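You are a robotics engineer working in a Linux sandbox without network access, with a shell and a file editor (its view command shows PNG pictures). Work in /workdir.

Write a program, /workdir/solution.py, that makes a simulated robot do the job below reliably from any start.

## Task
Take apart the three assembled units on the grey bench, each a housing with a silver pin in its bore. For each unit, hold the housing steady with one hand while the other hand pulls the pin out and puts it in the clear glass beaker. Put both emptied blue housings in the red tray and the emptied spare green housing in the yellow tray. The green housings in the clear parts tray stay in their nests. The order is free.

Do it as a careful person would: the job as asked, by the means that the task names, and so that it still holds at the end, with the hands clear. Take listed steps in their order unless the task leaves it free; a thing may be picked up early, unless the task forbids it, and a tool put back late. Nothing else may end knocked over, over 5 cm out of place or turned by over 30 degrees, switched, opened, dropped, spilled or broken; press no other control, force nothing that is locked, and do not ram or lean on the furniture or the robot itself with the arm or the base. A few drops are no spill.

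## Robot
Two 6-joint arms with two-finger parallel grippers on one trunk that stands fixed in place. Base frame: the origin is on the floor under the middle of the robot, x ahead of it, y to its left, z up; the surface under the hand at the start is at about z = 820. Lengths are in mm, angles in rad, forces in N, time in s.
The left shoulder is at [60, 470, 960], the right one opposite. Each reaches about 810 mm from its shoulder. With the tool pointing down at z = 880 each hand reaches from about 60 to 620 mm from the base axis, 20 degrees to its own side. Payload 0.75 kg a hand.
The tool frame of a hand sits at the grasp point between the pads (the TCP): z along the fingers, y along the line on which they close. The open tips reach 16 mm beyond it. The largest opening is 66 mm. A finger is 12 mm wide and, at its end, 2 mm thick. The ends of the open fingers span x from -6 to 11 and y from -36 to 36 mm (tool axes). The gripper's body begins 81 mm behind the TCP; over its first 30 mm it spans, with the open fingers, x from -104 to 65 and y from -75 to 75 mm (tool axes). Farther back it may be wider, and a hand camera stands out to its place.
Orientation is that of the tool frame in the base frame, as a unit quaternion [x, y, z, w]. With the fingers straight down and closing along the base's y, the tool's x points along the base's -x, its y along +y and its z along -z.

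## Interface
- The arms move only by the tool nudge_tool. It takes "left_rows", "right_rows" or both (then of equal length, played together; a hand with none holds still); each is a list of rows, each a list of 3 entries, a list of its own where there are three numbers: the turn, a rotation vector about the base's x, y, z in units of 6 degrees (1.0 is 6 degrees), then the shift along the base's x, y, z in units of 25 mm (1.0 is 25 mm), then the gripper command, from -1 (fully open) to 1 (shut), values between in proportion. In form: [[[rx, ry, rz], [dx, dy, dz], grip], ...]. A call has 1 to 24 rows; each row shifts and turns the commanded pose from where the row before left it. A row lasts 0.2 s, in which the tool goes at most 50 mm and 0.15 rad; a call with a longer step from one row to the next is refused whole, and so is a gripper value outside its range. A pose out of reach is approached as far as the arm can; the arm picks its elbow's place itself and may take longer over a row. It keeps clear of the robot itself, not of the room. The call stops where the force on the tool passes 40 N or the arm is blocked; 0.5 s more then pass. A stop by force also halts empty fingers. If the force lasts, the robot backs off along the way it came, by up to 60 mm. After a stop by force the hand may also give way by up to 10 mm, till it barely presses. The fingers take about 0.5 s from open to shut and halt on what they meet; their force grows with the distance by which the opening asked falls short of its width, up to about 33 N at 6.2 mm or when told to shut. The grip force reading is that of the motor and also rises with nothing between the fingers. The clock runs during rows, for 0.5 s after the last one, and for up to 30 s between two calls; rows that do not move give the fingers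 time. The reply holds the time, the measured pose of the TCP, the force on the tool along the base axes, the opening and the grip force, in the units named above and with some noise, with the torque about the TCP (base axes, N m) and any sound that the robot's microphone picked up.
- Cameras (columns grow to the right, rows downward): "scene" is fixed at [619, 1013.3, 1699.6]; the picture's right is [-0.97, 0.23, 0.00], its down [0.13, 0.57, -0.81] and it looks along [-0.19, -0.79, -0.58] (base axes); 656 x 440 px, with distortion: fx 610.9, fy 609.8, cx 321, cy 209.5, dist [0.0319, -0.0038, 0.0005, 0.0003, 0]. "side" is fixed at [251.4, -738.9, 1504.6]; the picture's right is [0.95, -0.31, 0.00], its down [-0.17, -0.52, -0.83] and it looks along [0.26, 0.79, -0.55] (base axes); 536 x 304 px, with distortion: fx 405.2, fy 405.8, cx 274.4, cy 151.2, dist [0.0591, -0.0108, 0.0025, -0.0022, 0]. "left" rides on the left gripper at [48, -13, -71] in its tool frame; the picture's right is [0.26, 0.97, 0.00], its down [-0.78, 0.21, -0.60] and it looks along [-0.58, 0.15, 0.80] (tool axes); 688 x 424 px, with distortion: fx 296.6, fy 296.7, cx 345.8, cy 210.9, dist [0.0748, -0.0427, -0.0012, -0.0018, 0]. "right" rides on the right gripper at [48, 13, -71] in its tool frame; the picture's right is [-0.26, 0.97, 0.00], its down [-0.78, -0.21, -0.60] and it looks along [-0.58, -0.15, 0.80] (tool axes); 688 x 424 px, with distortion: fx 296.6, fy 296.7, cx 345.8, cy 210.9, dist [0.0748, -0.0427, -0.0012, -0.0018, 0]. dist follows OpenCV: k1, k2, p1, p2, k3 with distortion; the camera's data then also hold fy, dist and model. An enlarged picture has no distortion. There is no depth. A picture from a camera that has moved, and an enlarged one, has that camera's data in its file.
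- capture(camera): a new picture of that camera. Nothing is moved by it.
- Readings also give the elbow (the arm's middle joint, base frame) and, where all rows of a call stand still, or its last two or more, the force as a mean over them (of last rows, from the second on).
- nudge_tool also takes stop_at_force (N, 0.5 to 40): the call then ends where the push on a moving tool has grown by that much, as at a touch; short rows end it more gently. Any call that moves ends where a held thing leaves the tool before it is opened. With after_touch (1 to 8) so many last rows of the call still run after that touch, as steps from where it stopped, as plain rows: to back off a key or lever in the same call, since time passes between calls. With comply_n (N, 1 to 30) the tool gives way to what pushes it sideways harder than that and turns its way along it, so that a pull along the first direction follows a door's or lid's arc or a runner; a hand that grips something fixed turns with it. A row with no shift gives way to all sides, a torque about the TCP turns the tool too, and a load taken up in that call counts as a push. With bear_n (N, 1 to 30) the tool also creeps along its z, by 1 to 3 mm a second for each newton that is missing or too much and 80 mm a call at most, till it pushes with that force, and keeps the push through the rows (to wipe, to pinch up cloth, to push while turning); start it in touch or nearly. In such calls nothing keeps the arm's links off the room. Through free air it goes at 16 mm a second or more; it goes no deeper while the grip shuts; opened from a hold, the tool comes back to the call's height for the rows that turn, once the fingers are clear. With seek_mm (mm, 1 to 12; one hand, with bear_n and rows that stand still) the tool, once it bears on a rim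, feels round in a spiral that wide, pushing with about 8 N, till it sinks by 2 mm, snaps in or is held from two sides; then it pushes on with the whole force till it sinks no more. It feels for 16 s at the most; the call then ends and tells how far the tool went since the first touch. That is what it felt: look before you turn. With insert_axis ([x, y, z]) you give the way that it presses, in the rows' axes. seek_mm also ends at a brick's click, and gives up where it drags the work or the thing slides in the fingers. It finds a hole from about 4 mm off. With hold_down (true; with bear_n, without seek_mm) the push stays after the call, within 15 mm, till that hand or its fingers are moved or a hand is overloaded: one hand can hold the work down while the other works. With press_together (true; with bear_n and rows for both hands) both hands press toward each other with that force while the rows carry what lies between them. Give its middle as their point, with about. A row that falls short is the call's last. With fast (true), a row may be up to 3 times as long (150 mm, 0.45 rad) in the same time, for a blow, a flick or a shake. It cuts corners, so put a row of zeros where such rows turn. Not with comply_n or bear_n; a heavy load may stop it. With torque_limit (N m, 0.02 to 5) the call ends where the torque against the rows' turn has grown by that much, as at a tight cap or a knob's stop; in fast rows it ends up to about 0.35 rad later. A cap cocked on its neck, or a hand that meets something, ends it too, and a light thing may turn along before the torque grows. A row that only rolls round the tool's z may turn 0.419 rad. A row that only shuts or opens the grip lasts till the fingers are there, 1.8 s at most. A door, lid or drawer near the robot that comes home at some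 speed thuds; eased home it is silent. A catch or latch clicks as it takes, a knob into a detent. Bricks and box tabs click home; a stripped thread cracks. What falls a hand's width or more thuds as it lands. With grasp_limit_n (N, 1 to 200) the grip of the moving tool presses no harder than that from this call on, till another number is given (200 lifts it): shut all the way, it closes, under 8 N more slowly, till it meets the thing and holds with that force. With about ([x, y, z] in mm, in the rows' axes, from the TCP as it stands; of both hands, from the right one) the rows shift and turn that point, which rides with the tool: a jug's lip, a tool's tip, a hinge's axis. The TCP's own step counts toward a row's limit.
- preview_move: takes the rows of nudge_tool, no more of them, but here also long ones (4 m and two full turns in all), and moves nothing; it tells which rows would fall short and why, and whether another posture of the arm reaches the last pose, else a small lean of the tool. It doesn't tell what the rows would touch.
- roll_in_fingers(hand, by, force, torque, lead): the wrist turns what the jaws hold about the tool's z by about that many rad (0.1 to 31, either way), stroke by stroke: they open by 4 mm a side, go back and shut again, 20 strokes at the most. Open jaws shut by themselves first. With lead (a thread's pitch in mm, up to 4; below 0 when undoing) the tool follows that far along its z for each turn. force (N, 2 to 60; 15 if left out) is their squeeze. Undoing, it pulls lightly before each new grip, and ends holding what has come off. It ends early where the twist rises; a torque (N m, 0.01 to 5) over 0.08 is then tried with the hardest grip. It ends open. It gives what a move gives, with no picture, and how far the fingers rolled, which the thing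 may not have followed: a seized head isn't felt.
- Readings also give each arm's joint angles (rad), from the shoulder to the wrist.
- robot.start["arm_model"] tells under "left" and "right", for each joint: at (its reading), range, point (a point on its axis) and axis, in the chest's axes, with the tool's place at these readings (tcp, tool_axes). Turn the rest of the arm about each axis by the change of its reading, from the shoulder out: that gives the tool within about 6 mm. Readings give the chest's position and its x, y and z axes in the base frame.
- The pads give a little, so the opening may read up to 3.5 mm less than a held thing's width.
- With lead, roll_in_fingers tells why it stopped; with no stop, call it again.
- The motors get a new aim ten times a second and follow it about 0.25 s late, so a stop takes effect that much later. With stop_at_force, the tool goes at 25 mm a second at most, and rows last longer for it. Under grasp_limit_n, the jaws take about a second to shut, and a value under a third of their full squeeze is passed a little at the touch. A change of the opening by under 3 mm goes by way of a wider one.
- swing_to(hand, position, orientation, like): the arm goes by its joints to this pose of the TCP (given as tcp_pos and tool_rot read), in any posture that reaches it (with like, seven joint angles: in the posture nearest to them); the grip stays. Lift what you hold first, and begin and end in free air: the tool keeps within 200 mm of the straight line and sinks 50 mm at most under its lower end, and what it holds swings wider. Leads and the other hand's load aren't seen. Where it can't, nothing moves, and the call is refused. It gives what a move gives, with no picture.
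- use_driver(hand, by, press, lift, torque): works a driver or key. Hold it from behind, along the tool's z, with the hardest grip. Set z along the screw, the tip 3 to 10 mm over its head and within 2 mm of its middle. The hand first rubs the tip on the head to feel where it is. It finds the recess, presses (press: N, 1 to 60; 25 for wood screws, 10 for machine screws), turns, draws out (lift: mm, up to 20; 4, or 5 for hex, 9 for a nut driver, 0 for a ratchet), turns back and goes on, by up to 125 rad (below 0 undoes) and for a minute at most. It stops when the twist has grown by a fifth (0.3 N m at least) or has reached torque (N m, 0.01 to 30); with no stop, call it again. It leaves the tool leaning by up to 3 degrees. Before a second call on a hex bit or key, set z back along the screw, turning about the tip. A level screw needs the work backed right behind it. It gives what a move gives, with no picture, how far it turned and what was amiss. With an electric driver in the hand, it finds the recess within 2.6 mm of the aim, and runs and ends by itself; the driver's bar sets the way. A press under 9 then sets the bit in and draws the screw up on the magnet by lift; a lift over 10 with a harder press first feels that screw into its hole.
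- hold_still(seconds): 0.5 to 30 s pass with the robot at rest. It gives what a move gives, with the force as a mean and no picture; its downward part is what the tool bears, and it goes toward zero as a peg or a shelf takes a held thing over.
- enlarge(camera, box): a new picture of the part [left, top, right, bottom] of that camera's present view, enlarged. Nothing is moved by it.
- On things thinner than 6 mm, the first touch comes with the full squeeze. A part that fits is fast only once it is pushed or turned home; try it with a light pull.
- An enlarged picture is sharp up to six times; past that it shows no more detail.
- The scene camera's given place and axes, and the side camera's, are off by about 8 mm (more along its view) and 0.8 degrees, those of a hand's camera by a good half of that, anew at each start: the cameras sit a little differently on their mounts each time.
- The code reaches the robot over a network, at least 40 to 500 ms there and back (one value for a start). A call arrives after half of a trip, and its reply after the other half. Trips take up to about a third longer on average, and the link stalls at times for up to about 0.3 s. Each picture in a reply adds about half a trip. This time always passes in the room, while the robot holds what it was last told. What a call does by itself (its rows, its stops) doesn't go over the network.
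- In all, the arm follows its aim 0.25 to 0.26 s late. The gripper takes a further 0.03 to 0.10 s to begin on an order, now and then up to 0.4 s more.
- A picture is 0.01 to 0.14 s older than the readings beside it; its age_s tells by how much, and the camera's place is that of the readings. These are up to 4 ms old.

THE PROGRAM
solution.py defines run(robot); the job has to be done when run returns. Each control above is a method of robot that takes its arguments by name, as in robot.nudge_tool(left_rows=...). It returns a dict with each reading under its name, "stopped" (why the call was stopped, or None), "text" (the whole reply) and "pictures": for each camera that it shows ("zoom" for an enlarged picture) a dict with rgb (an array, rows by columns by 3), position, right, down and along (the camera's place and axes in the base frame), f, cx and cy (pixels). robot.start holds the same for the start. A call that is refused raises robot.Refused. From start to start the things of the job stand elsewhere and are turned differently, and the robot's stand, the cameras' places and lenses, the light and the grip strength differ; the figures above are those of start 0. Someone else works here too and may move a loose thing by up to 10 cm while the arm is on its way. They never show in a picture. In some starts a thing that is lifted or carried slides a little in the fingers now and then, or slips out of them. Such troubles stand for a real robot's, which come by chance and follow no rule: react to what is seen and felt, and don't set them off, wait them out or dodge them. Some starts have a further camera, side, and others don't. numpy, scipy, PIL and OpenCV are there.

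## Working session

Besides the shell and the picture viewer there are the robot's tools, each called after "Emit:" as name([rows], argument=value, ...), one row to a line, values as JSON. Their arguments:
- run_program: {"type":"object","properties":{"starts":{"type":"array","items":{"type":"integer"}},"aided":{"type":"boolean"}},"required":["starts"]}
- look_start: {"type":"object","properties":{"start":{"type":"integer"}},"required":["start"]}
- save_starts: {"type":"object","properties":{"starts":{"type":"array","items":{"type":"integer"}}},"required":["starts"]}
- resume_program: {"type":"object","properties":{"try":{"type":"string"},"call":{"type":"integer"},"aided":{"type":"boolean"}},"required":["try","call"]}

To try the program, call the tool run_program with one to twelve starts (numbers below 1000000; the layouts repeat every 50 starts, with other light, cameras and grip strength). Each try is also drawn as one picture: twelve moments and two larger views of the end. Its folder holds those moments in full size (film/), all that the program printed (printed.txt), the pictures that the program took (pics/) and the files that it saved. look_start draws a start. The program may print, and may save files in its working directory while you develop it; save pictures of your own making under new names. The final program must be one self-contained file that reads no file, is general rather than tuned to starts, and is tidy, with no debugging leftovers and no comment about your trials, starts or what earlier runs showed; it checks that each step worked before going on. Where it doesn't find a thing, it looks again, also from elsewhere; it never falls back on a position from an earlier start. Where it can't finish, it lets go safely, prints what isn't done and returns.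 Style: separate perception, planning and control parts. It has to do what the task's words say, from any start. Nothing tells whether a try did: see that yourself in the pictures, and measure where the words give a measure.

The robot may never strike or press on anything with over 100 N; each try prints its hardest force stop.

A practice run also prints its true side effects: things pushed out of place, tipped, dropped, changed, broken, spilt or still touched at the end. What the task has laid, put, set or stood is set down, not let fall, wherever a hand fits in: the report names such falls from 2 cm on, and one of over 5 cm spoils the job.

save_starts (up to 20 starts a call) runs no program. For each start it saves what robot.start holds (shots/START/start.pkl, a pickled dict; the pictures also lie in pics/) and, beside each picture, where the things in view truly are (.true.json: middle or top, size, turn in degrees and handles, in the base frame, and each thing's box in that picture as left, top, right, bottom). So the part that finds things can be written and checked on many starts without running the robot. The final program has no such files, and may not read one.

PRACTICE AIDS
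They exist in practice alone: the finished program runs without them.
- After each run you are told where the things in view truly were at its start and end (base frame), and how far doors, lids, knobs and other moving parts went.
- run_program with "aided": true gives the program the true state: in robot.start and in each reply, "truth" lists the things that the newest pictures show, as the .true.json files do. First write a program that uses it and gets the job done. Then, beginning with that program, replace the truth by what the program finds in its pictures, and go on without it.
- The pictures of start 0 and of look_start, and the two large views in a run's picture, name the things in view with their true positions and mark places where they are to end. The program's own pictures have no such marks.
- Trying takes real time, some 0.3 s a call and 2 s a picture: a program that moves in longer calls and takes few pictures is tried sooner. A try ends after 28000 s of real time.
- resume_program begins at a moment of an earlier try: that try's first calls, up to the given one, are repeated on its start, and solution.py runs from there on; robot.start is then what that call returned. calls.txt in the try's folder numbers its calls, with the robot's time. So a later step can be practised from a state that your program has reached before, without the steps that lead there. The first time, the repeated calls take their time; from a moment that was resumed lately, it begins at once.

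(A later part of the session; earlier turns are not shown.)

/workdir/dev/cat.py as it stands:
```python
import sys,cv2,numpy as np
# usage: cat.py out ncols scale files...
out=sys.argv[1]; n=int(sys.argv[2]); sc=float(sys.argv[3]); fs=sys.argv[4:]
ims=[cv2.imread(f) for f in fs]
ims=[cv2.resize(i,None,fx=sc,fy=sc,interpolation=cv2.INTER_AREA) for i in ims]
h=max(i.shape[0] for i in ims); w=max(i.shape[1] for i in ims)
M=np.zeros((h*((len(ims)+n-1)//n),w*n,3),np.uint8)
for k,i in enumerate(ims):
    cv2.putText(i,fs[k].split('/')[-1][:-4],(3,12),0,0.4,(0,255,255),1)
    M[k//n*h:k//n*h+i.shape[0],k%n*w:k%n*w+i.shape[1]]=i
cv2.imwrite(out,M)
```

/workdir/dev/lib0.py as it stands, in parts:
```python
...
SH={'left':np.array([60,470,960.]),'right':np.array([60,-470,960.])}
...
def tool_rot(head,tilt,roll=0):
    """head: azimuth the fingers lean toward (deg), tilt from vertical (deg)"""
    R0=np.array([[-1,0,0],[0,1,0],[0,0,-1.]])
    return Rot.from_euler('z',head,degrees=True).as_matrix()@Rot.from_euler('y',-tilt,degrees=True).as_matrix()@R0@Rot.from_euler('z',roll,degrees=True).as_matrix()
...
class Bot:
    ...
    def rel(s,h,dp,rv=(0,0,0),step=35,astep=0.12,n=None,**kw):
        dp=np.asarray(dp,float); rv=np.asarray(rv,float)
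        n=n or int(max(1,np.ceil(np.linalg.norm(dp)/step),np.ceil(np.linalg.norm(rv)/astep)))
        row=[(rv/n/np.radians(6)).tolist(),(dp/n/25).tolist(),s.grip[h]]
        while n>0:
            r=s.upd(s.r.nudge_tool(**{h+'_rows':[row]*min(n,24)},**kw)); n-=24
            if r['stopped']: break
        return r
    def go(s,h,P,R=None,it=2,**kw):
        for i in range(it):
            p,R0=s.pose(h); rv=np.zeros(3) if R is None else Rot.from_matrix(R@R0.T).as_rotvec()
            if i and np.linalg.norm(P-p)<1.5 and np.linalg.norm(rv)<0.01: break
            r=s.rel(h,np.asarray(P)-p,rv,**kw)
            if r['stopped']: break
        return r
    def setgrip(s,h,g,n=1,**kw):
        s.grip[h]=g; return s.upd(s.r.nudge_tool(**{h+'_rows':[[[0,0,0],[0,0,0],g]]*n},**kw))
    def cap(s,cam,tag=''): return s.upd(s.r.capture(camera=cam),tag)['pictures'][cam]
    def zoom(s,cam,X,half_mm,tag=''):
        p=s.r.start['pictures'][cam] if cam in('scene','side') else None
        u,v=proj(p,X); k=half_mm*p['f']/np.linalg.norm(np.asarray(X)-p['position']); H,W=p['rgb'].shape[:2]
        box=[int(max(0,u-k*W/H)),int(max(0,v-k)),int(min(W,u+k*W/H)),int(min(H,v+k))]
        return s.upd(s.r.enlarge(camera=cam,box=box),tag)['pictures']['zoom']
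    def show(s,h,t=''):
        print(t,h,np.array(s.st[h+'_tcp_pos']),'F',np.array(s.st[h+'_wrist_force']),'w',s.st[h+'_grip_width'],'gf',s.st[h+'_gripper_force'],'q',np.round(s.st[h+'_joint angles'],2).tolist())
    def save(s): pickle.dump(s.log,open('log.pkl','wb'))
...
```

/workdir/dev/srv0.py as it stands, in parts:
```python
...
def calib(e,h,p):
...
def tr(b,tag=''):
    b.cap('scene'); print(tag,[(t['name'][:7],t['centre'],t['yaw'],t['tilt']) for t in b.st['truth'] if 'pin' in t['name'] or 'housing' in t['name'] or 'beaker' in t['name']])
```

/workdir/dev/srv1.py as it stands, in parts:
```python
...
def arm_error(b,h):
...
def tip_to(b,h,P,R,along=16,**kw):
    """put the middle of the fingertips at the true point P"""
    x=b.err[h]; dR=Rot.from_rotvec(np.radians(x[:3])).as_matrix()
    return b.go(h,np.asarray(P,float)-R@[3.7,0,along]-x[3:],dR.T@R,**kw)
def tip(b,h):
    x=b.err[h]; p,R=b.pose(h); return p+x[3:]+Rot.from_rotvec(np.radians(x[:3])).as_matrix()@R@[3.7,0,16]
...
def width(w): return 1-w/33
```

```bash
cd /workdir; cat lay.py; python3 lay.py | head -40; cat dev/vis0.py | head -80; cat runs/007_start12/printed.txt | tail -30
```

```text
import json,glob,pickle,sys
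import numpy as np
for s in range(50):
    fs=glob.glob(f'shots/{s}/pics/*.true.json')
    if not fs: continue
    T={}
    for f in fs:
        for t in json.load(open(f))['things']:
            T[(t['name'],tuple(t['centre']))]=t
    d=pickle.load(open(f'shots/{s}/start.pkl','rb'))
    print(s,list(d['pictures']),d['left_tcp_pos'],d['right_tcp_pos'])
    print('   ',' | '.join(f"{k[0][:9]} {[int(x) for x in k[1]]} {t.get('yaw')}" for k,t in sorted(T.items()) if 'pin' not in k[0]))
    print('   ',set((k[0],tuple(t['size'])) for k,t in T.items() if 'size' in t) if s<3 else '')
0 ['scene', 'right', 'left', 'side'] [273.1, 98.0, 1100.9] [265.9, -116.8, 1137.9]
    bearing h [360, -150, 831] -90.0 | bearing h [360, -20, 831] -90.0 | hold tray [478, 173, 837] -177.0 | inspect b [555, 312, 880] None | lab beake [569, 1, 867] 122.0 | laptop po [540, -347, 865] 90.0 | recipe di [555, 367, 880] None | reject tr [622, -177, 837] -10.0 | spare bea [360, 110, 830] -90.0
    {('lab beaker', (75.0, 71.0, 95.0)), ('short aluminium pin', (25.0, 25.0, 48.0)), ('spare bearing housing', (58.0, 48.0, 20.0)), ('hold tray', (125.0, 190.0, 35.0)), ('aluminium pin', (25.0, 25.0, 57.0)), ('bearing housing', (58.0, 48.0, 23.0)), ('laptop power plug', (36.0, 40.0, 43.0)), ('reject tray', (125.0, 190.0, 35.0))}
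1 ['scene', 'right', 'left', 'side'] [265.8, 116.5, 1101.0] [267.1, -113.3, 1101.4]
    bearing h [360, -100, 831] -90.0 | bearing h [360, 30, 831] -90.0 | camera da [540, -383, 877] 90.0 | hold tray [611, 200, 837] -169.0 | inspect b [555, 362, 880] None | lab beake [587, 35, 867] 171.0 | laptop po [540, -297, 865] 90.0 | reject tr [601, -146, 837] -7.0 | spare bea [360, 160, 830] -90.0
    {('lab beaker', (75.0, 71.0, 95.0)), ('short aluminium pin', (25.0, 25.0, 48.0)), ('spare bearing housing', (58.0, 48.0, 20.0)), ('hold tray', (125.0, 190.0, 35.0)), ('aluminium pin', (25.0, 25.0, 57.0)), ('bearing housing', (58.0, 48.0, 23.0)), ('laptop power plug', (36.0, 40.0, 43.0)), ('camera data plug', (16.0, 40.0, 29.0)), ('reject tray', (125.0, 190.0, 35.0))}
2 ['scene', 'right', 'left', 'side'] [261.9, 124.4, 1134.0] [279.0, -78.7, 1100.8]
    bearing h [360, -100, 831] -90.0 | bearing h [360, 30, 831] -90.0 | hold tray [516, 236, 837] -82.0 | inspect b [555, 362, 880] None | lab beake [564, 32, 867] 140.0 | laptop po [540, -297, 865] 90.0 | reject tr [620, -133, 837] -6.0 | spare bea [360, 160, 830] -90.0
    {('lab beaker', (75.0, 71.0, 95.0)), ('short aluminium pin', (25.0, 25.0, 48.0)), ('spare bearing housing', (58.0, 48.0, 20.0)), ('hold tray', (125.0, 190.0, 35.0)), ('aluminium pin', (25.0, 25.0, 57.0)), ('bearing housing', (58.0, 48.0, 23.0)), ('laptop power plug', (36.0, 40.0, 43.0)), ('reject tray', (125.0, 190.0, 35.0))}
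3 ['scene', 'right', 'left', 'side'] [271.8, 102.4, 1101.4] [271.3, -102.8, 1125.9]
    bearing h [360, -150, 831] -90.0 | bearing h [360, -20, 831] -90.0 | hold tray [594, 172, 837] -121.0 | inspect b [555, 312, 880] None | lab beake [485, 1, 867] -91.0 | laptop po [540, -347, 865] 90.0 | recipe di [555, 367, 880] None | reject tr [514, -178, 837] -8.0 | spare bea [360, 110, 830] -90.0
    
4 ['scene', 'right', 'left', 'side'] [270.7, 105.0, 1101.1] [266.7, -114.4, 1101.2]
    bearing h [410, -150, 831] -90.0 | bearing h [410, -20, 831] -90.0 | hold tray [623, 134, 837] 117.0 | lab beake [529, -55, 867] -62.0 | reject tr [696, -208, 837] 2.0 | spare bea [410, 110, 830] -90.0
    
5 ['scene', 'right', 'left', 'side'] [284.8, 55.1, 1100.4] [314.2, -164.1, 1101.3]
    bearing h [410, -200, 831] -90.0 | bearing h [410, -70, 831] -90.0 | hold tray [633, 156, 837] 95.0 | inspect b [605, 262, 880] None | lab beake [555, -60, 867] -72.0 | laptop po [590, -397, 865] 90.0 | reject tr [622, -239, 837] -156.0 | spare bea [410, 60, 830] -90.0
    
6 ['scene', 'right', 'left', 'side'] [275.5, 90.9, 1100.7] [259.2, -130.4, 1133.5]
    bearing h [410, -150, 831] -90.0 | bearing h [410, -20, 831] -90.0 | hold tray [559, 158, 837] -96.0 | lab beake [553, -8, 867] -92.0 | reject tr [563, -198, 837] -118.0 | spare bea [410, 110, 830] -90.0
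    
7 ['scene', 'right', 'left', 'side'] [311.8, 169.2, 1101.6] [278.2, -82.9, 1100.7]
    bearing h [410, -100, 831] -90.0 | bearing h [410, 30, 831] -90.0 | hold tray [552, 216, 837] 163.0 | inspect b [605, 362, 880] None | lab beake [644, 37, 867] 110.0 | laptop po [590, -297, 865] 90.0 | recipe di [605, 417, 880] None | reject tr [611, -134, 837] 160.0 | spare bea [410, 160, 830] -90.0
    
8 ['scene', 'right', 'left', 'side'] [308.0, 176.1, 1126.2] [277.8, -83.9, 1100.9]
    bearing h [360, -100, 831] -90.0 | bearing h [360, 30, 831] -90.0 | camera da [540, -383, 877] 90.0 | hold tray [592, 189, 837] 110.0 | inspect b [555, 362, 880] None | lab beake [507, 22, 867] 85.0 | laptop po [540, -297, 865] 90.0 | recipe di [555, 417, 880] None | reject tr [641, -106, 837] 9.0 | spare bea [360, 160, 830] -90.0
    
9 ['scene', 'right', 'left', 'side'] [261.8, 125.8, 1101.2] [270.3, -105.8, 1101.1]
    bearing h [360, -100, 831] -90.0 | bearing h [360, 30, 831] -90.0 | hold tray [545, 216, 837] 82.0 | inspect b [555, 362, 880] None | lab beake [639, 15, 867] 18.0 | laptop po [540, -297, 865] 90.0 | reject tr [551, -148, 837] 103.0 | spare bea [360, 160, 830] -90.0
    
10 ['scene', 'right', 'left', 'side'] [279.3, 78.8, 1100.7] [257.1, -134.3, 1131.7]
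    bearing h [410, -150, 831] -90.0 | bearing h [410, -20, 831] -90.0 | hold tray [654, 150, 837] -172.0 | lab beake [513, 1, 867] -87.0 | reject tr [564, -193, 839] -134.0 | spare bea [410, 110, 830] -90.0
    
11 ['scene', 'right', 'left', 'side'] [281.4, 73.4, 1121.0] [312.6, -167.2, 1101.5]
    bearing h [360, -150, 831] -90.0 | bearing h [360, -20, 831] -90.0 | camera da [540, -433, 877] 90.0 | hold tray [557, 148, 837] -39.0 | inspect b [555, 312, 880] None | lab beake [574, -46, 867] 83.0 | laptop po [540, -347, 865] 90.0 | reject tr [550, -170, 837] -90.0 | spare bea [360, 110, 830] -90.0
    
12 ['scene', 'right', 'left', 'side'] [276.5, 87.6, 1100.6] [261.6, -124.4, 1101.6]
    bearing h [360, -150, 831] -90.0 | bearing h [360, -20, 831] -90.0 | hold tray [515, 175, 837] 6.0 | inspect b [555, 312, 880] None | lab beake [491, -45, 867] -174.0 | laptop po [540, -347, 865] 90.0 | reject tr [583, -185, 837] 75.0 | spare bea [360, 110, 830] -90.0
    
13 ['scene', 'right', 'left', 'side'] [276.3, 88.4, 1101.3] [269.2, -107.6, 1101.1]
import numpy as np, cv2, pickle, json
from scipy.spatial.transform import Rotation as Rot
from scipy.optimize import least_squares
from scipy import ndimage as ndi
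np.set_printoptions(precision=2,suppress=True,linewidth=200)
class Cam:
    def __init__(s,p):
        s.rgb=p['rgb']; s.pos=np.array(p['position'],float); R=np.array([p['right'],p['down'],p['along']],float).T
        s.R=Rot.from_matrix(R).as_matrix(); s.f=p['f']; s.K=np.array([[p['f'],0,p['cx']],[0,p.get('fy',p['f']),p['cy']],[0,0,1.]]); s.dist=np.array(p.get('dist',np.zeros(5)),float)
    def undist(s,uv): return cv2.undistortPoints(np.asarray(uv,float).reshape(-1,1,2),s.K,s.dist).reshape(-1,2)
    def pix(s,Xc): return cv2.projectPoints(np.asarray(Xc,float).reshape(-1,3),np.zeros(3),np.zeros(3),s.K,s.dist)[0].reshape(-1,2)
    def loc(s,X): return (np.asarray(X,float)-s.pos)@s.R
def circ(r,z,n=32):
    a=np.arange(n)*2*np.pi/n; r=r/np.cos(np.pi/n)**.5; return np.c_[r*np.cos(a),r*np.sin(a),np.full(n,z)]
def rrect(a,b,r,z,n=5):
    P=[]
    for k,(sx,sy) in enumerate(((1,1),(-1,1),(-1,-1),(1,-1))):
        t=np.linspace(0,np.pi/2,n)+k*np.pi/2; P.append(np.c_[sx*(a/2-r)+r*np.cos(t),sy*(b/2-r)+r*np.sin(t),np.full(n,z)])
    return np.vstack(P)
def hull(Xc):
    q=Xc[:,:2]/Xc[:,2:]; i=cv2.convexHull((q*1000).astype(np.float32),returnPoints=False).ravel(); return q[i]
def sdf(H,pts):
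    e=np.roll(H,-1,0)-H; n=np.c_[e[:,1],-e[:,0]]/np.maximum(np.linalg.norm(e,axis=1),1e-12)[:,None]
    return (pts@n.T-(n*H).sum(1)).max(1)
def contour(val,mask):
    """subpixel zero crossings of val on the edge of mask"""
    P=[]
    for ax in (0,1):
        a,b=(val[:-1],val[1:]) if ax==0 else (val[:,:-1],val[:,1:]); ma,mb=(mask[:-1],mask[1:]) if ax==0 else (mask[:,:-1],mask[:,1:])
        y,x=np.nonzero((ma!=mb)&(a*b<0)); t=a[y,x]/(a[y,x]-b[y,x]); P.append(np.c_[x+t*(ax==1),y+t*(ax==0)])
    return np.vstack(P)
def balance(rgb):
    im=rgb.astype(np.float32); mx=im.max(2); mn=im.min(2); g=(mx>80)&(mx<230)&(mx-mn<0.3*mx)
    m=np.median(im[g],0); return im*(150/m)
def chroma(im,kind):
    r,g,b=im[...,0],im[...,1],im[...,2]
    return b-np.maximum(r,g) if kind=='blue' else g-r
DIM={'blue':(18.2,23,57,14.3),'green':(20,20,48,13.0)}
def unit_parts(kind,pin=True):
    rb,H,PT,bore=DIM[kind]
    P=[np.vstack([rrect(58,48,8,0),rrect(58,48,8,4.7)]),np.vstack([circ(rb,4.7),circ(rb,H)])]
    if pin: P+=[np.vstack([circ(12.5,0),circ(12.5,PT)]),np.vstack([circ(bore,H),circ(bore,PT+10)])]
    return P
def unit_sdf(parts,T,Q):
    d=[sdf(hull(T(P)),Q) for P in parts]; s=np.minimum(d[0],d[1])
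    return np.maximum(s,-np.maximum(d[2],d[3])) if len(d)>2 else s
def blobs(c,kind,th=24):
    im=balance(c.rgb); v=chroma(im,kind)-th
    if kind=='green': v=np.minimum(v,im[...,1]-im[...,2]+10)
    lab,n=ndi.label(v>0); dark=(im.max(2)<75)&(v<-12); dark=ndi.binary_dilation(ndi.binary_opening(dark,iterations=3),iterations=3)
    out=[]
    for k,sl in enumerate(ndi.find_objects(lab)):
        m=lab==k+1
        if m.sum()<60: continue
        m=ndi.binary_fill_holes(m); e=contour(v,m)
        e=e[~dark[e[:,1].round().astype(int),e[:,0].round().astype(int)]]
        if len(e)>20: out.append((np.array(ndi.center_of_mass(m))[::-1],e,m.sum()))
    return out
def true_cam(p,truth):
    """camera pose from the known units; returns dR (base axes rotvec), dpos, rms"""
    c=Cam(p); obs=[]
    for t in truth:
        if 'housing' not in t['name']: continue
        kind='green' if 'spare' in t['name'] else 'blue'
        U=np.array([*t['centre'][:2],820.]); X=c.loc(U+[0,0,5])
        if X[2]<20: continue
        uv=c.pix(X)[0]; B=blobs(c,kind)
        if not B: continue
        b=min(B,key=lambda b:np.linalg.norm(b[0]-uv))
        if np.linalg.norm(b[0]-uv)>c.f*45/np.linalg.norm(X)+12: continue
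        Rz=Rot.from_euler('z',t['yaw'],degrees=True).as_matrix()
        obs.append(([P@Rz.T+U for P in unit_parts(kind)],c.undist(b[1])))
    if not obs: return None
    def res(x):
        R=Rot.from_rotvec(np.radians(x[:3])).as_matrix()@c.R; T=lambda P:(P-c.pos-x[3:])@R
        return np.concatenate([unit_sdf(P,T,Q)*c.f for P,Q in obs]+[x[:3]/10,x[3:]/30])
    x=np.zeros(6)
    for fs in (30,5,1.5,0.6): r=least_squares(res,x,loss='cauchy',f_scale=fs); x=r.x
    cov=np.linalg.inv(r.jac.T@r.jac)*0.5**2*4
    return x,np.median(abs(res(x))),len(obs),np.sqrt(np.diag(cov))
calib left [ 2.2  -0.34 -3.46 -0.04  0.26 -0.05] 0.0998247171057831
calib right [ 5.76  4.15 -0.96  0.17  0.84  0.22] 0.15491043378610875
err right [-2.02 -4.38  6.14  0.64  3.83 -2.38] 0.5 bbry
tip [-1.51 -1.04 41.12]
shut right [ 358.6 -153.6  880. ] F [-4.8 -4.7  1.4] w 24.1 gf 33.0 q [0.79, 0.3, 0.0, 1.79, 0.07, 0.9, 0.08]
 [('alumi', [359, -149, 849], 1), ('lab b', [491, -45, 867], 0), ('alumi', [360, -20, 848], 0), ('short', [360, 110, 844], 0)]
held [('alumi', [361, -148, 958], 2), ('lab b', [491, -45, 867], 0), ('alumi', [360, -20, 848], 0), ('short', [360, 110, 844], 0)]
tip [ 358.46 -147.51  970.16]
over [('alumi', [479, -51, 976], 1), ('lab b', [491, -45, 867], 0), ('alumi', [360, -20, 848], 0), ('short', [360, 110, 844], 0)]
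tip [477.9  -53.79 991.4 ]
before release [('alumi', [492, -44, 907], 1), ('lab b', [491, -45, 867], 0), ('alumi', [360, -20, 848], 0), ('short', [360, 110, 844], 0)]
open right [491.8 -48.9 939.9] F [12.4 11.6  4.2] w 31.6 gf 0.0 q [0.75, 0.98, 0.0, 0.4, 0.06, 1.63, 0.1]
['time: 22.8', 'left_tcp_pos: [227.1, 333.1, 1054.0]', 'left_tool_rot: [-0.001, 1.0, 0.002, -0.003]', 'left_wrist_force: [3.0, -3.6, -0.5]', 'left_mean force: [2.78, -3.12, 0.5]', 'left_ft_torque: [0.12, 0.09, 0.02]', 'left_grip_width: 66.0', 'left_gripper_force: 0.1', 'left_joint angles: [0.684, -0.469, 0.0, 2.042, 0.002, 1.576, 0.686]', 'left_elbow: [-2.5, 520.2, 1255.3]', 'chest position: [-0.0, 0.0, 960.0]', 'chest axes: [[1.0, 0.0, 0.0], [0.0, 1.0, 0.0], [0.0, 0.0, 1.0]]']
after [('alumi', [490, -44, 852], 0), ('lab b', [491, -45, 867], 0), ('alumi', [360, -20, 848], 0), ('short', [360, 110, 844], 0)]
tip [-2.27  0.63 41.32]
shut right [358.4 -22.7 880.2] F [-6.  -7.5  1.5] w 23.9 gf 32.9 q [0.97, 0.62, 0.0, 1.27, 0.04, 1.1, 0.28]
 [('alumi', [490, -44, 852], 0), ('lab b', [491, -45, 867], 0), ('alumi', [358, -18, 849], 1), ('short', [360, 110, 844], 0)]
held [('alumi', [490, -44, 852], 0), ('lab b', [491, -45, 867], 0), ('alumi', [363, -17, 960], 3), ('short', [360, 110, 844], 0)]
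tip [362.09 -18.17 971.06]
over [('alumi', [490, -44, 852], 0), ('lab b', [491, -45, 867], 0), ('alumi', [467, -41, 981], 2), ('short', [360, 110, 844], 0)]
tip [466.65 -43.26 993.7 ]
STOP stopped in row 2 (right hand): the force on the tool changed by as much as was asked; the commanded pose now lies on the row's line, as far along as the tool got
 right [492.2 -47.2 953.1] F [-11.6 -11.4  -3.1] w 23.8 gf 33.0 q [0.75, 1.01, 0.0, 0.29, 0.07, 1.69, 0.1]
   tip [  1.24   1.09 114.31]
before release [('alumi', [490, -44, 852], 0), ('lab b', [491, -45, 867], 0), ('alumi', [492, -42, 921], 1), ('short', [360, 110, 844], 0)]
open right [491.8 -47.7 954.8] F [-9.6 -7.7  0.2] w 31.8 gf 0.0 q [0.75, 1.02, 0.0, 0.26, 0.07, 1.71, 0.1]
['time: 42.7', 'left_tcp_pos: [227.2, 333.1, 1054.6]', 'left_tool_rot: [-0.002, 1.0, 0.0, -0.002]', 'left_wrist_force: [-1.6, 0.8, -2.9]', 'left_mean force: [-2.2, 1.01, -2.67]', 'left_ft_torque: [-0.05, -0.2, 0.02]', 'left_grip_width: 66.0', 'left_gripper_force: 0.1', 'left_joint angles: [0.684, -0.471, 0.0, 2.042, 0.002, 1.574, 0.686]', 'left_elbow: [-5.3, 521.6, 1254.0]', 'chest position: [-0.0, 0.0, 960.0]', 'chest axes: [[1.0, 0.0, 0.0], [0.0, 1.0, 0.0], [0.0, 0.0, 1.0]]']
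after [('alumi', [490, -44, 852], 0), ('lab b', [491, -45, 867], 0), ('alumi', [493, -44, 909], 0), ('short', [360, 110, 844], 0)]Exception ignored on flushing sys.stdout:
BrokenPipeError: [Errno 32] Broken pipe
```

```bash
cd /workdir; cat > dev/e5.py <<'EOF'
def run(robot):
    b=Bot(robot); b.err={}
    try:
        b.mount={h:calib(robot.start,h,robot.start['pictures'][h]) for h in SH}
        T=robot.start['truth']
        us=sorted([np.array([*t['centre'][:2],820.]) for t in T if 'aluminium pin' in t['name']],key=lambda u:u[1])
        U=us[0]; H,Pn='right','left'
        b.go('left',np.array([230,330,1050.]),it=1)
        RH=tool_rot(80,46); hp=-68; RP=tool_rot(hp,44)
        b.go(H,U+[-20,-60,130],tool_rot(70,35),it=1); arm_error(b,H)
        RH=tool_rot(90,46)
        G=U+np.array([0,-16,3.5])
        tip_to(b,H,G-RH[:,2]*70,RH,it=2); b.show(H); arm_error(b,H)
        tip_to(b,H,G-RH[:,2]*25+[0,0,10],RH,it=3,step=20); b.cap(H,'pre'); b.show(H)
        tip_to(b,H,G+[0,0,2],RH,it=3,step=10); b.show(H); print('tip',tip(b,H)-U); b.cap(H,'pre2')
        b.rel(H,[0,0,-4],n=2); b.show(H); print('tip',tip(b,H)-U)
        b.setgrip(H,1); b.show(H,'shut'); tr(b); b.cap(H,'shut'); b.zoom('scene',U+[0,0,30],90); b.zoom('side',U+[0,0,30],90)
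        G=U+[0,0,57-13]
        tip_to.__globals__['x']=0
        b.go(Pn,G-RP[:,2]*130+[0,0,20],RP,it=1); b.show(Pn); arm_error(b,Pn)
        b.grip[Pn]=width(46)
        tip_to(b,Pn,G-RP[:,2]*50,RP,it=2,along=12); b.show(Pn); arm_error(b,Pn)
        r=tip_to(b,Pn,G,RP,it=3,step=10,along=10); b.show(Pn); print(r['text'][:300]); b.cap(Pn,'pre');b.cap(H,'pre'); b.zoom('scene',U+[0,0,30],120); b.zoom('side',U+[0,0,30],120)
        b.setgrip(Pn,1); b.show(Pn,'shut'); tr(b)
        for k in range(4):
            r=b.rel(Pn,[0,0,12],n=2); b.show(Pn); b.show(H); print(r['text'][:100] if r['stopped'] else '')
        tr(b); b.cap(Pn,'held'); b.cap(H,'held'); b.zoom('scene',U+[0,0,30],120)
        b.rel(Pn,-RP[:,2]*80+[0,0,40]); b.cap(Pn,'away')
        b.setgrip(H,-1); b.rel(H,-RH[:,2]*60+[0,0,20]); tr(b); b.cap(H,'empty')
    finally: b.save()
EOF
cat dev/lib0.py dev/vis0.py dev/srv0.py dev/srv1.py dev/e5.py > solution.py; grep -n "def gn\|def blobs2\|def tray_pts" -r dev/*.py; head -c 300 runs/007_start12/solution.py; grep -n "^def \|^class " runs/007_start12/solution.py
```

```text
dev/vis0.py:81:def gn(fun,x0,sig,scales=(8,3,1,0.5),noise=1.0,iters=5,mean=None):
dev/vis0.py:96:def blobs2(c,kind):
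dev/vis0.py:106:def tray_pts(g): return np.vstack([rrect(125,190,g[0],35),rrect(125,190,g[0],35-g[3]),rrect(125-2*g[1],190-2*g[1],g[2],0)])
import numpy as np, pickle, cv2
from scipy.spatial.transform import Rotation as Rot
np.set_printoptions(precision=1,suppress=True,linewidth=200)
SH={'left':np.array([60,470,960.]),'right':np.array([60,-470,960.])}
def proj(p,X):
    d=np.asarray(X,float)-p['position']; z=d@p['along']
    return np.a5:def proj(p,X):
8:def tool_rot(head,tilt,roll=0):
12:def heading(h,P):
14:class Bot:
57:class Cam:
64:def circ(r,z,n=32):
66:def rrect(a,b,r,z,n=5):
71:def hull(Xc):
73:def sdf(H,pts):
76:def contour(val,mask):
83:def balance(rgb):
86:def chroma(im,kind):
90:def unit_parts(kind,pin=True):
95:def unit_sdf(parts,T,Q):
98:def blobs(c,kind,th=24):
110:def true_cam(p,truth):
132:def gn(fun,x0,sig,scales=(8,3,1,0.5),noise=1.0,iters=5,mean=None):
141:def score(im,kind):
147:def blobs2(c,kind):
157:def tray_pts(g): return np.vstack([rrect(125,190,g[0],35),rrect(125,190,g[0],35-g[3]),rrect(125-2*g[1],190-2*g[1],g[2],0)])
159:def finger(sg,w,g=FING):
162:def calib(e,h,p):
177:def locate(b,h,kind,U,yaw=-90,pin=True):
190:def approach(b,h,kind,U,zg,head,tilt,backs=(90,40,0),pin=True,roll=0,yaw=-90,along=11):
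198:def tr(b,tag=''):
201:def arm_error(b,h):
216:def tip_to(b,h,P,R,along=16,**kw):
220:def tip(b,h):
222:def pins(b,tag=''):
224:def width(w): return 1-w/33
225:def run(robot):
```

Emit:
run_program(starts=[12], aided=true)

```text
start 12: the program ran to its end; ended at 44 s after 48 calls; force stops 0; side effects: pin is still touched; picture: runs/008_start12/film.png
truly, at the start (base frame, mm): bearing housing middle [360.0, -150.0, 831.0], turned -90.0 degrees; aluminium pin middle [360.0, -150.0, 848.0], turned -90.0 degrees; lab beaker middle [491.0, -45.0, 867.0], turned -174.0 degrees; bearing housing middle [360.0, -20.0, 831.0], turned -90.0 degrees; aluminium pin middle [360.0, -20.0, 848.0], turned -90.0 degrees; spare bearing housing middle [360.0, 110.0, 830.0], turned -90.0 degrees; short aluminium pin middle [360.0, 110.0, 844.0], turned -90.0 degrees; reject tray middle [583.0, -185.0, 837.0], turned 75.0 degrees; hold tray middle [515.0, 175.0, 837.0], turned 6.0 degrees; inspect button middle [555.0, 312.0, 880.0], slid to -0.0 (shut 0.0, open 4.0); laptop power plug middle [540.0, -347.0, 865.0], turned 90.0 degrees
truly, at the end (base frame, mm): bearing housing middle [359.0, -146.0, 831.0], turned -90.0 degrees; aluminium pin middle [340.0, -105.0, 969.0], turned -93.0 degrees; lab beaker middle [491.0, -45.0, 867.0], turned -174.0 degrees; bearing housing middle [360.0, -20.0, 831.0], turned -90.0 degrees; aluminium pin middle [360.0, -20.0, 848.0], turned -90.0 degrees; spare bearing housing middle [360.0, 110.0, 830.0], turned -90.0 degrees; short aluminium pin middle [360.0, 110.0, 844.0], turned -90.0 degrees; reject tray middle [583.0, -185.0, 837.0], turned 75.0 degrees; hold tray middle [515.0, 175.0, 837.0],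 turned 6.0 degrees; laptop power plug middle [540.0, -347.0, 865.0], turned 90.0 degrees; camera data plug middle [540.0, -433.0, 877.0], turned 90.0 degrees
truly, parts that move: inspect button slides from 0 (shut) to 4 (open) mm: -0 at the start, -0 to -0 on the way, -0 at the end; recipe dial turns from -45 (shut) to 45 (open) degrees: -45 at the start, -45 to -45 on the way, -45 at the end; beacon switch turns from 0 (shut) to 90 (open) degrees: 90 at the start, 90 to 90 on the way, 90 at the end; camera switch turns from 0 (shut) to 90 (open) degrees: 90 at the start, 90 to 90 on the way, 90 at the end
.36 -0.88 -0.74 -2.82 -1.15 -4.09] 0.61 br
 left [ 360.4 -145.   876.7] F [-5.4 10.8  1.6] w 45.8 gf 0.1 q [1.1, 0.84, 0.0, 1.05, 0.12, 0.51, -0.15]
time: 31.7
left_tcp_pos: [360.4, -145.0, 876.7]
left_tool_rot: [0.513, 0.776, -0.207, 0.303]
left_wrist_force: [-5.4, 10.8, 1.6]
left_ft_torque: [-0.35, -0.08, 0.03]
left_grip_width: 45.8
left_gripper_force: 0.1
left_joint angles: [1.1, 0.84, 0.0, 1.047, 0.119, 0.508, -0.15]
left_elbow: [177.8, 236.
shut left [ 362.2 -144.3  876.8] F [-7.9 15.7  2.7] w 23.7 gf 32.9 q [1.1, 0.84, 0.0, 1.04, 0.12, 0.51, -0.15]
 [('bearing', [359.0, -147.0, 833.0], -90.0, 1), ('alumini', [359.0, -147.0, 849.0], -93.0, 1), ('lab bea', [491.0, -45.0, 867.0], -174.0, 0), ('bearing', [360.0, -20.0, 831.0], -90.0, 0), ('alumini', [360.0, -20.0, 848.0], -90.0, 0), ('spare b', [360.0, 110.0, 830.0], -90.0, 0), ('short a', [360.0, 110.0, 844.0], -90.0, 0), ('bearing', [772.0, 19.0, 897.0], -90.0, 0)]
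 left [ 361.5 -143.5  878.4] F [-6.5 14.2 -2.5] w 23.7 gf 33.2 q [1.1, 0.84, 0.0, 1.03, 0.11, 0.53, -0.14]
 right [ 371.8 -171.5  845.3] F [-5.  -1.3  6.6] w 46.5 gf 32.4 q [0.45, 0.36, 0.0, 2.15, 1.42, 0.74, -2.15]

 left [ 361.5 -144.   883.3] F [-5.6 10.9 -4.7] w 23.7 gf 32.8 q [1.1, 0.84, 0.0, 1.01, 0.11, 0.56, -0.14]
 right [ 371.8 -171.5  845.3] F [-5.  -1.1  7.5] w 46.5 gf 33.1 q [0.45, 0.36, 0.0, 2.14, 1.42, 0.74, -2.15]

 left [ 361.8 -143.6  886.4] F [-1.8  3.9 -7.1] w 23.7 gf 33.5 q [1.1, 0.84, 0.0, 1.0, 0.1, 0.59, -0.13]
 right [ 371.9 -171.4  845.3] F [-5.1 -1.7  6.2] w 46.5 gf 33.1 q [0.45, 0.36, 0.0, 2.14, 1.42, 0.73, -2.15]

 left [ 361.1 -142.7  889.4] F [  0.7  -1.7 -10.4] w 23.7 gf 33.0 q [1.1, 0.84, 0.0, 0.98, 0.1, 0.62, -0.13]
 right [ 371.9 -171.4  845.3] F [-4.8 -1.7  7.5] w 46.5 gf 32.4 q [0.45, 0.36, 0.0, 2.14, 1.42, 0.73, -2.15]

 [('bearing', [359.0, -146.0, 833.0], -90.0, 1), ('alumini', [359.0, -146.0, 861.0], -93.0, 2), ('lab bea', [491.0, -45.0, 867.0], -174.0, 0), ('bearing', [360.0, -20.0, 831.0], -90.0, 0), ('alumini', [360.0, -20.0, 848.0], -90.0, 0), ('spare b', [360.0, 110.0, 830.0], -90.0, 0), ('short a', [360.0, 110.0, 844.0], -90.0, 0), ('bearing', [772.0, 19.0, 897.0], -90.0, 0)]
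 [('bearing', [359.0, -146.0, 831.0], -90.0, 0), ('alumini', [340.0, -105.0, 969.0], -93.0, 6), ('lab bea', [491.0, -45.0, 867.0], -174.0, 0), ('bearing', [360.0, -20.0, 831.0], -90.0, 0), ('alumini', [360.0, -20.0, 848.0], -90.0, 0), ('spare b', [360.0, 110.0, 830.0], -90.0, 0), ('short a', [360.0, 110.0, 844.0], -90.0, 0)]
```

```bash
cd /workdir; grep -v "^left_\|^right_\|^time" runs/008_start12/printed.txt | cut -c1-220; ls runs/008_start12/pics/*.png; python3 dev/cat.py dev/m.png 3 0.75 $(ls runs/008_start12/pics/*.png | grep -v "000_\|scene" | tail -15)
```

```text
calib left [ 2.2  -0.34 -3.46 -0.04  0.26 -0.05] 0.0998247171057831
calib right [ 5.76  4.15 -0.96  0.17  0.84  0.22] 0.15491043378610875
err right [-3.33 -5.22  6.21 -4.68  2.33 -4.44] 0.36 bbgry
 right [ 362.7 -228.7  888.3] F [-11.6  -1.4   2.1] w 65.9 gf 0.0 q [0.29, 0.19, 0.0, 2.23, 1.23, 0.87, -2.04]
err right [ -2.62  -4.58   6.92 -10.71   0.02  -7.66] 0.81 bbgry
 right [ 371.9 -191.7  871.8] F [-3.6 -0.9  1.5] w 65.9 gf 0.0 q [0.4, 0.27, 0.0, 2.17, 1.31, 0.77, -2.05]
 right [ 371.1 -173.9  846.6] F [-7.4 -2.6  4.4] w 65.9 gf 0.0 q [0.45, 0.35, 0.0, 2.15, 1.41, 0.73, -2.13]
tip [  0.4  -14.95   5.16]
 right [ 372.1 -173.7  845.5] F [-7.2 -4.   9.5] w 65.9 gf 0.1 q [0.45, 0.36, 0.0, 2.15, 1.42, 0.73, -2.15]
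tip [  1.48 -14.71   4.09]
shut right [ 370.7 -172.6  845.2] F [-8.2 -4.3  8.8] w 47.0 gf 32.4 q [0.45, 0.36, 0.0, 2.15, 1.42, 0.74, -2.14]
 [('bearing', [358.0, -148.0, 833.0], -90.0, 1), ('alumini', [357.0, -148.0, 848.0], -91.0, 0), ('lab bea', [491.0, -45.0, 867.0], -174.0, 0), ('bearing', [360.0, -20.0, 831.0], -90.0, 0), ('alumini', [360.0, -20.0, 848.
 left [327.2 -63.2 971.8] F [-7.5 14.2  0.7] w 66.0 gf 0.0 q [1.08, 0.42, 0.0, 1.47, 0.18, 0.52, -0.24]
err left [-0.53 -1.16 -0.21 -3.97 -1.04 -4.23] 0.69 br
 left [ 349.5 -113.2  915.9] F [-8.3 18.8 -0.3] w 45.8 gf 0.0 q [1.09, 0.66, 0.0, 1.24, 0.15, 0.49, -0.19]
err left [-0.36 -0.88 -0.74 -2.82 -1.15 -4.09] 0.61 br
 left [ 360.4 -145.   876.7] F [-5.4 10.8  1.6] w 45.8 gf 0.1 q [1.1, 0.84, 0.0, 1.05, 0.12, 0.51, -0.15]
shut left [ 362.2 -144.3  876.8] F [-7.9 15.7  2.7] w 23.7 gf 32.9 q [1.1, 0.84, 0.0, 1.04, 0.12, 0.51, -0.15]
 [('bearing', [359.0, -147.0, 833.0], -90.0, 1), ('alumini', [359.0, -147.0, 849.0], -93.0, 1), ('lab bea', [491.0, -45.0, 867.0], -174.0, 0), ('bearing', [360.0, -20.0, 831.0], -90.0, 0), ('alumini', [360.0, -20.0, 848.
 left [ 361.5 -143.5  878.4] F [-6.5 14.2 -2.5] w 23.7 gf 33.2 q [1.1, 0.84, 0.0, 1.03, 0.11, 0.53, -0.14]
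 right [ 371.8 -171.5  845.3] F [-5.  -1.3  6.6] w 46.5 gf 32.4 q [0.45, 0.36, 0.0, 2.15, 1.42, 0.74, -2.15]

 left [ 361.5 -144.   883.3] F [-5.6 10.9 -4.7] w 23.7 gf 32.8 q [1.1, 0.84, 0.0, 1.01, 0.11, 0.56, -0.14]
 right [ 371.8 -171.5  845.3] F [-5.  -1.1  7.5] w 46.5 gf 33.1 q [0.45, 0.36, 0.0, 2.14, 1.42, 0.74, -2.15]

 left [ 361.8 -143.6  886.4] F [-1.8  3.9 -7.1] w 23.7 gf 33.5 q [1.1, 0.84, 0.0, 1.0, 0.1, 0.59, -0.13]
 right [ 371.9 -171.4  845.3] F [-5.1 -1.7  6.2] w 46.5 gf 33.1 q [0.45, 0.36, 0.0, 2.14, 1.42, 0.73, -2.15]

 left [ 361.1 -142.7  889.4] F [  0.7  -1.7 -10.4] w 23.7 gf 33.0 q [1.1, 0.84, 0.0, 0.98, 0.1, 0.62, -0.13]
 right [ 371.9 -171.4  845.3] F [-4.8 -1.7  7.5] w 46.5 gf 32.4 q [0.45, 0.36, 0.0, 2.14, 1.42, 0.73, -2.15]

 [('bearing', [359.0, -146.0, 833.0], -90.0, 1), ('alumini', [359.0, -146.0, 861.0], -93.0, 2), ('lab bea', [491.0, -45.0, 867.0], -174.0, 0), ('bearing', [360.0, -20.0, 831.0], -90.0, 0), ('alumini', [360.0, -20.0, 848.
 [('bearing', [359.0, -146.0, 831.0], -90.0, 0), ('alumini', [340.0, -105.0, 969.0], -93.0, 6), ('lab bea', [491.0, -45.0, 867.0], -174.0, 0), ('bearing', [360.0, -20.0, 831.0], -90.0, 0), ('alumini', [360.0, -20.0, 848.
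runs/008_start12/pics/000_left.png
runs/008_start12/pics/000_right.png
runs/008_start12/pics/000_scene.png
runs/008_start12/pics/000_side.png
runs/008_start12/pics/004_right.png
runs/008_start12/pics/007_right.png
runs/008_start12/pics/012_right.png
runs/008_start12/pics/017_right.png
runs/008_start12/pics/020_scene.png
runs/008_start12/pics/021_right.png
runs/008_start12/pics/022_zoom.png
runs/008_start12/pics/023_zoom.png
runs/008_start12/pics/025_left.png
runs/008_start12/pics/029_left.png
runs/008_start12/pics/034_left.png
runs/008_start12/pics/035_right.png
runs/008_start12/pics/036_zoom.png
runs/008_start12/pics/037_zoom.png
runs/008_start12/pics/039_scene.png
runs/008_start12/pics/044_scene.png
runs/008_start12/pics/045_left.png
runs/008_start12/pics/046_right.png
runs/008_start12/pics/047_zoom.png
runs/008_start12/pics/049_left.png
runs/008_start12/pics/052_scene.png
runs/008_start12/pics/053_right.png
```

View /workdir/dev/m.png

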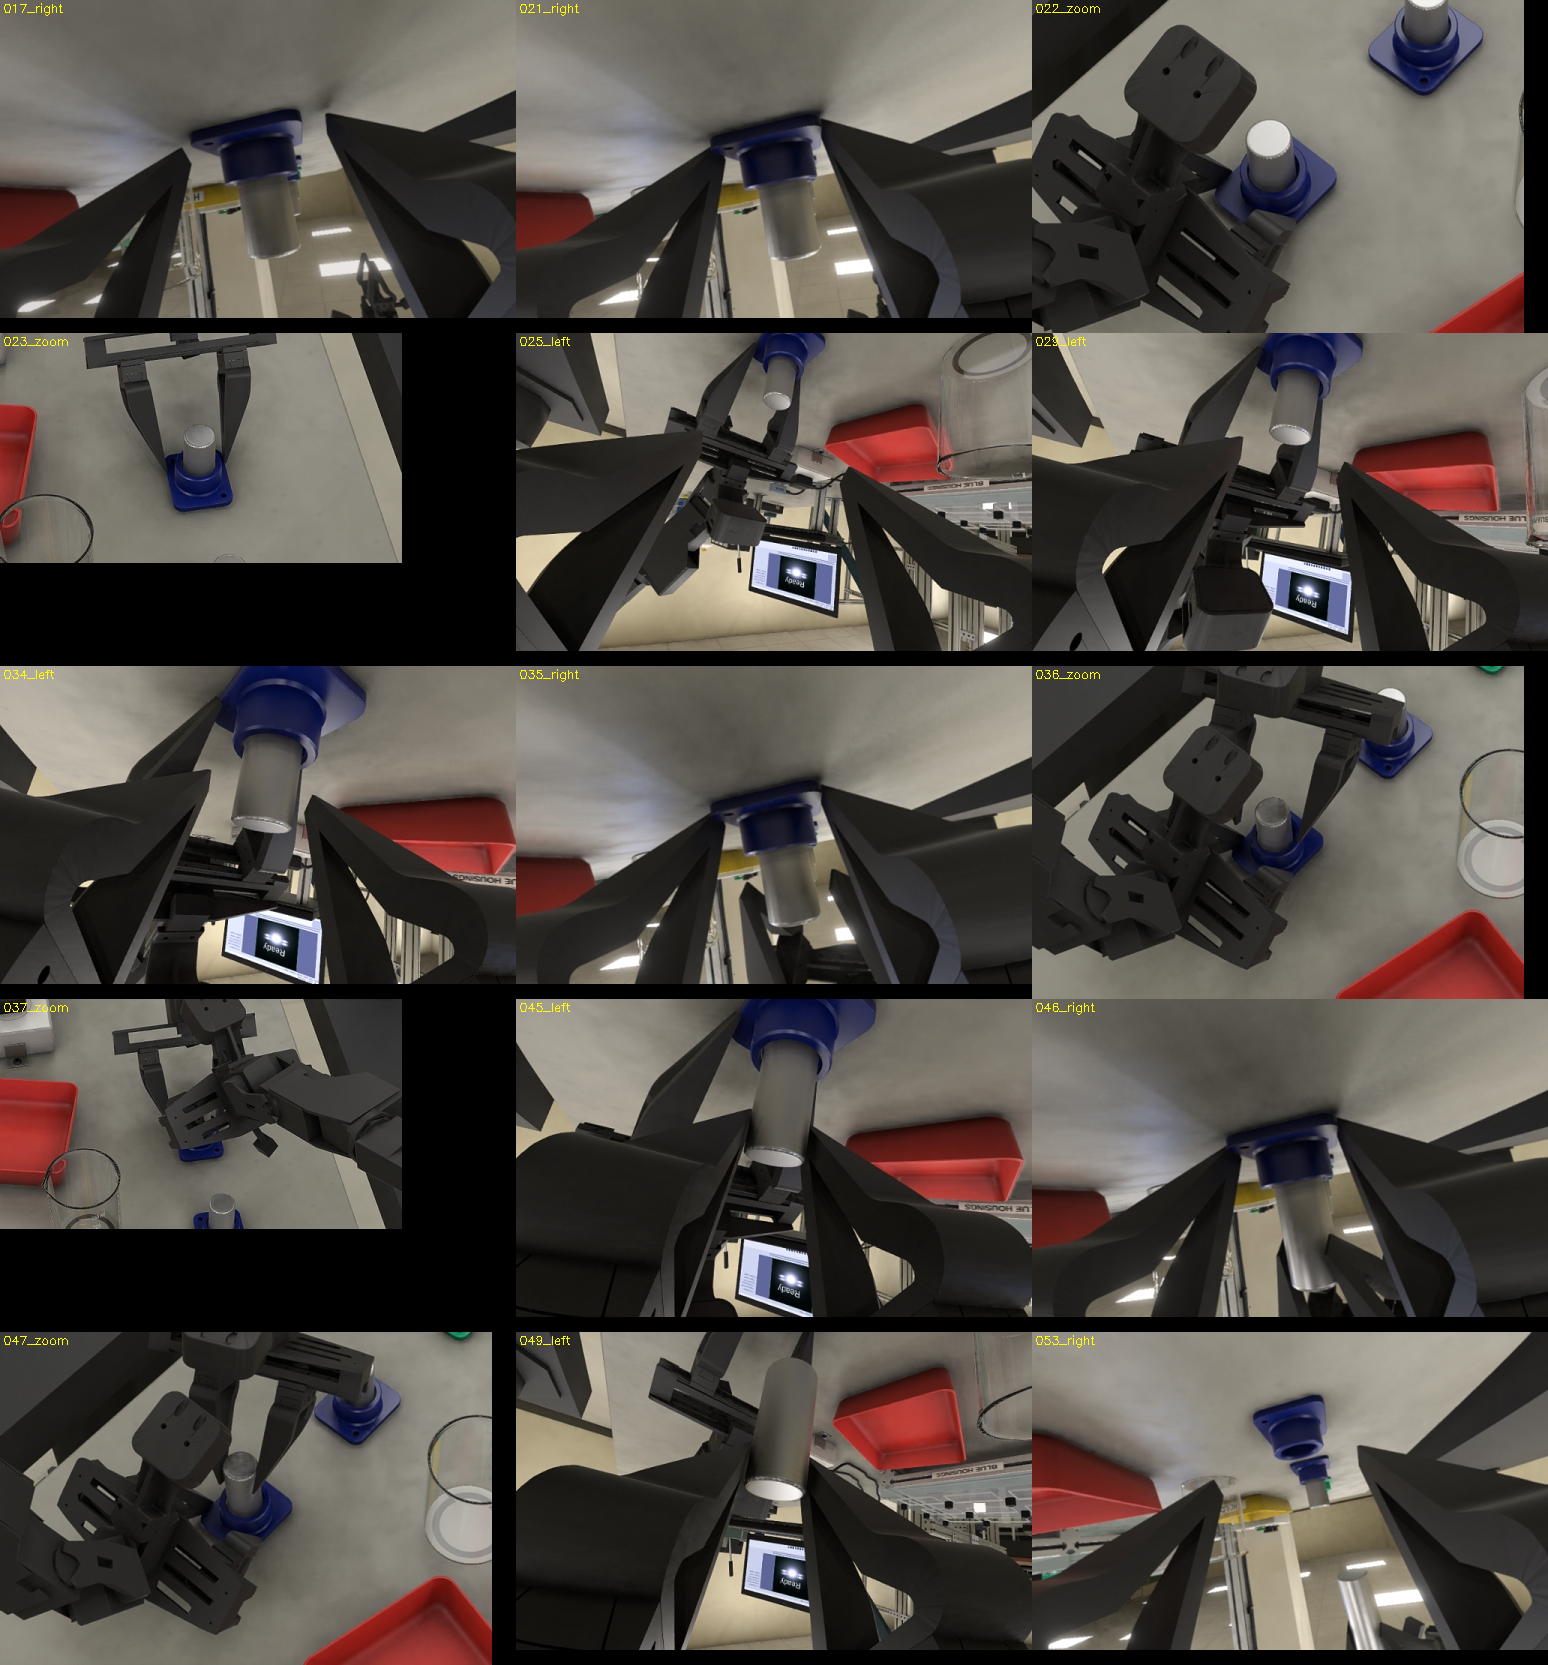

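```bash
cd /workdir; cat runs/008_start12/calls.txt | cut -c1-200 | tail -22; python3 - <<'EOF'
import pickle
L=pickle.load(open('runs/008_start12/log.pkl','rb'))
for i,e in enumerate(L):
    if i>=28: print(i,e['tag'],e['stopped'],[l for l in e['text'].split('\n') if not l.startswith(('left_','right_','chest'))][:5], e['left_tcp_pos'],e['left_wrist_force'])
EOF
```

```text
27 30.9 s nudge_tool
28 31.7 s nudge_tool
29 31.9 s capture
30 32.1 s capture
31 32.3 s enlarge
32 32.5 s enlarge
33 34.2 s nudge_tool
34 34.4 s capture
35 35.5 s nudge_tool
36 36.5 s nudge_tool
37 37.6 s nudge_tool
38 38.6 s nudge_tool
39 38.8 s capture
40 39.0 s capture
41 39.2 s capture
42 39.5 s enlarge
43 41.0 s nudge_tool
44 41.2 s capture
45 42.3 s nudge_tool
46 43.6 s nudge_tool
47 43.7 s capture
48 44.0 s capture
28 pre None ['taken'] [360.4, -145.0, 876.7] [-5.4, 10.8, 1.6]
29 pre None ['taken'] [360.4, -145.0, 876.7] [-5.4, 10.8, 1.6]
30  None ['4.03 times; it has an f, cx and cy of its own'] [360.4, -145.0, 876.7] [-5.4, 10.8, 1.6]
31  None ['3.75 times; it has an f, cx and cy of its own'] [360.4, -145.0, 876.7] [-5.4, 10.8, 1.6]
32  None ['time: 34.2', "left joints allow a turn about the tool's z of: [2.793, -3.142]"] [362.2, -144.3, 876.8] [-7.9, 15.7, 2.7]
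33  None ['taken'] [362.2, -144.3, 876.8] [-7.9, 15.7, 2.7]
34  None ['time: 35.5', "left joints allow a turn about the tool's z of: [2.793, -3.142]"] [361.5, -143.5, 878.4] [-6.5, 14.2, -2.5]
35  None ['time: 36.5', "left joints allow a turn about the tool's z of: [2.793, -3.142]"] [361.5, -144.0, 883.3] [-5.6, 10.9, -4.7]
36  None ['time: 37.6', "left joints allow a turn about the tool's z of: [2.793, -3.142]"] [361.8, -143.6, 886.4] [-1.8, 3.9, -7.1]
37  None ['time: 38.6', "left joints allow a turn about the tool's z of: [2.793, -3.142]"] [361.1, -142.7, 889.4] [0.7, -1.7, -10.4]
38  None ['taken'] [361.1, -142.7, 889.4] [0.7, -1.7, -10.4]
39 held None ['taken'] [361.1, -142.7, 889.4] [0.7, -1.7, -10.4]
40 held None ['taken'] [361.1, -142.7, 889.4] [0.7, -1.7, -10.4]
41  None ['4.03 times; it has an f, cx and cy of its own'] [361.1, -142.7, 889.4] [0.7, -1.7, -10.4]
42  None ['time: 41.0', "left joints allow a turn about the tool's z of: [2.793, -3.142]"] [341.2, -101.4, 996.8] [10.4, -20.4, -1.2]
43 away None ['taken'] [341.2, -101.4, 996.8] [10.4, -20.4, -1.2]
44  None ['time: 42.3', "right joints allow a turn about the tool's z of: [5.236, -0.873]"] [341.6, -100.6, 996.6] [9.7, -20.0, -1.5]
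45  None ['time: 43.6', "right joints allow a turn about the tool's z of: [4.887, -1.047]"] [341.6, -100.4, 996.7] [9.6, -17.9, -1.9]
46  None ['taken'] [341.6, -100.4, 996.7] [9.6, -17.9, -1.9]
47 empty None ['taken'] [341.6, -100.4, 996.7] [9.6, -17.9, -1.9]
```

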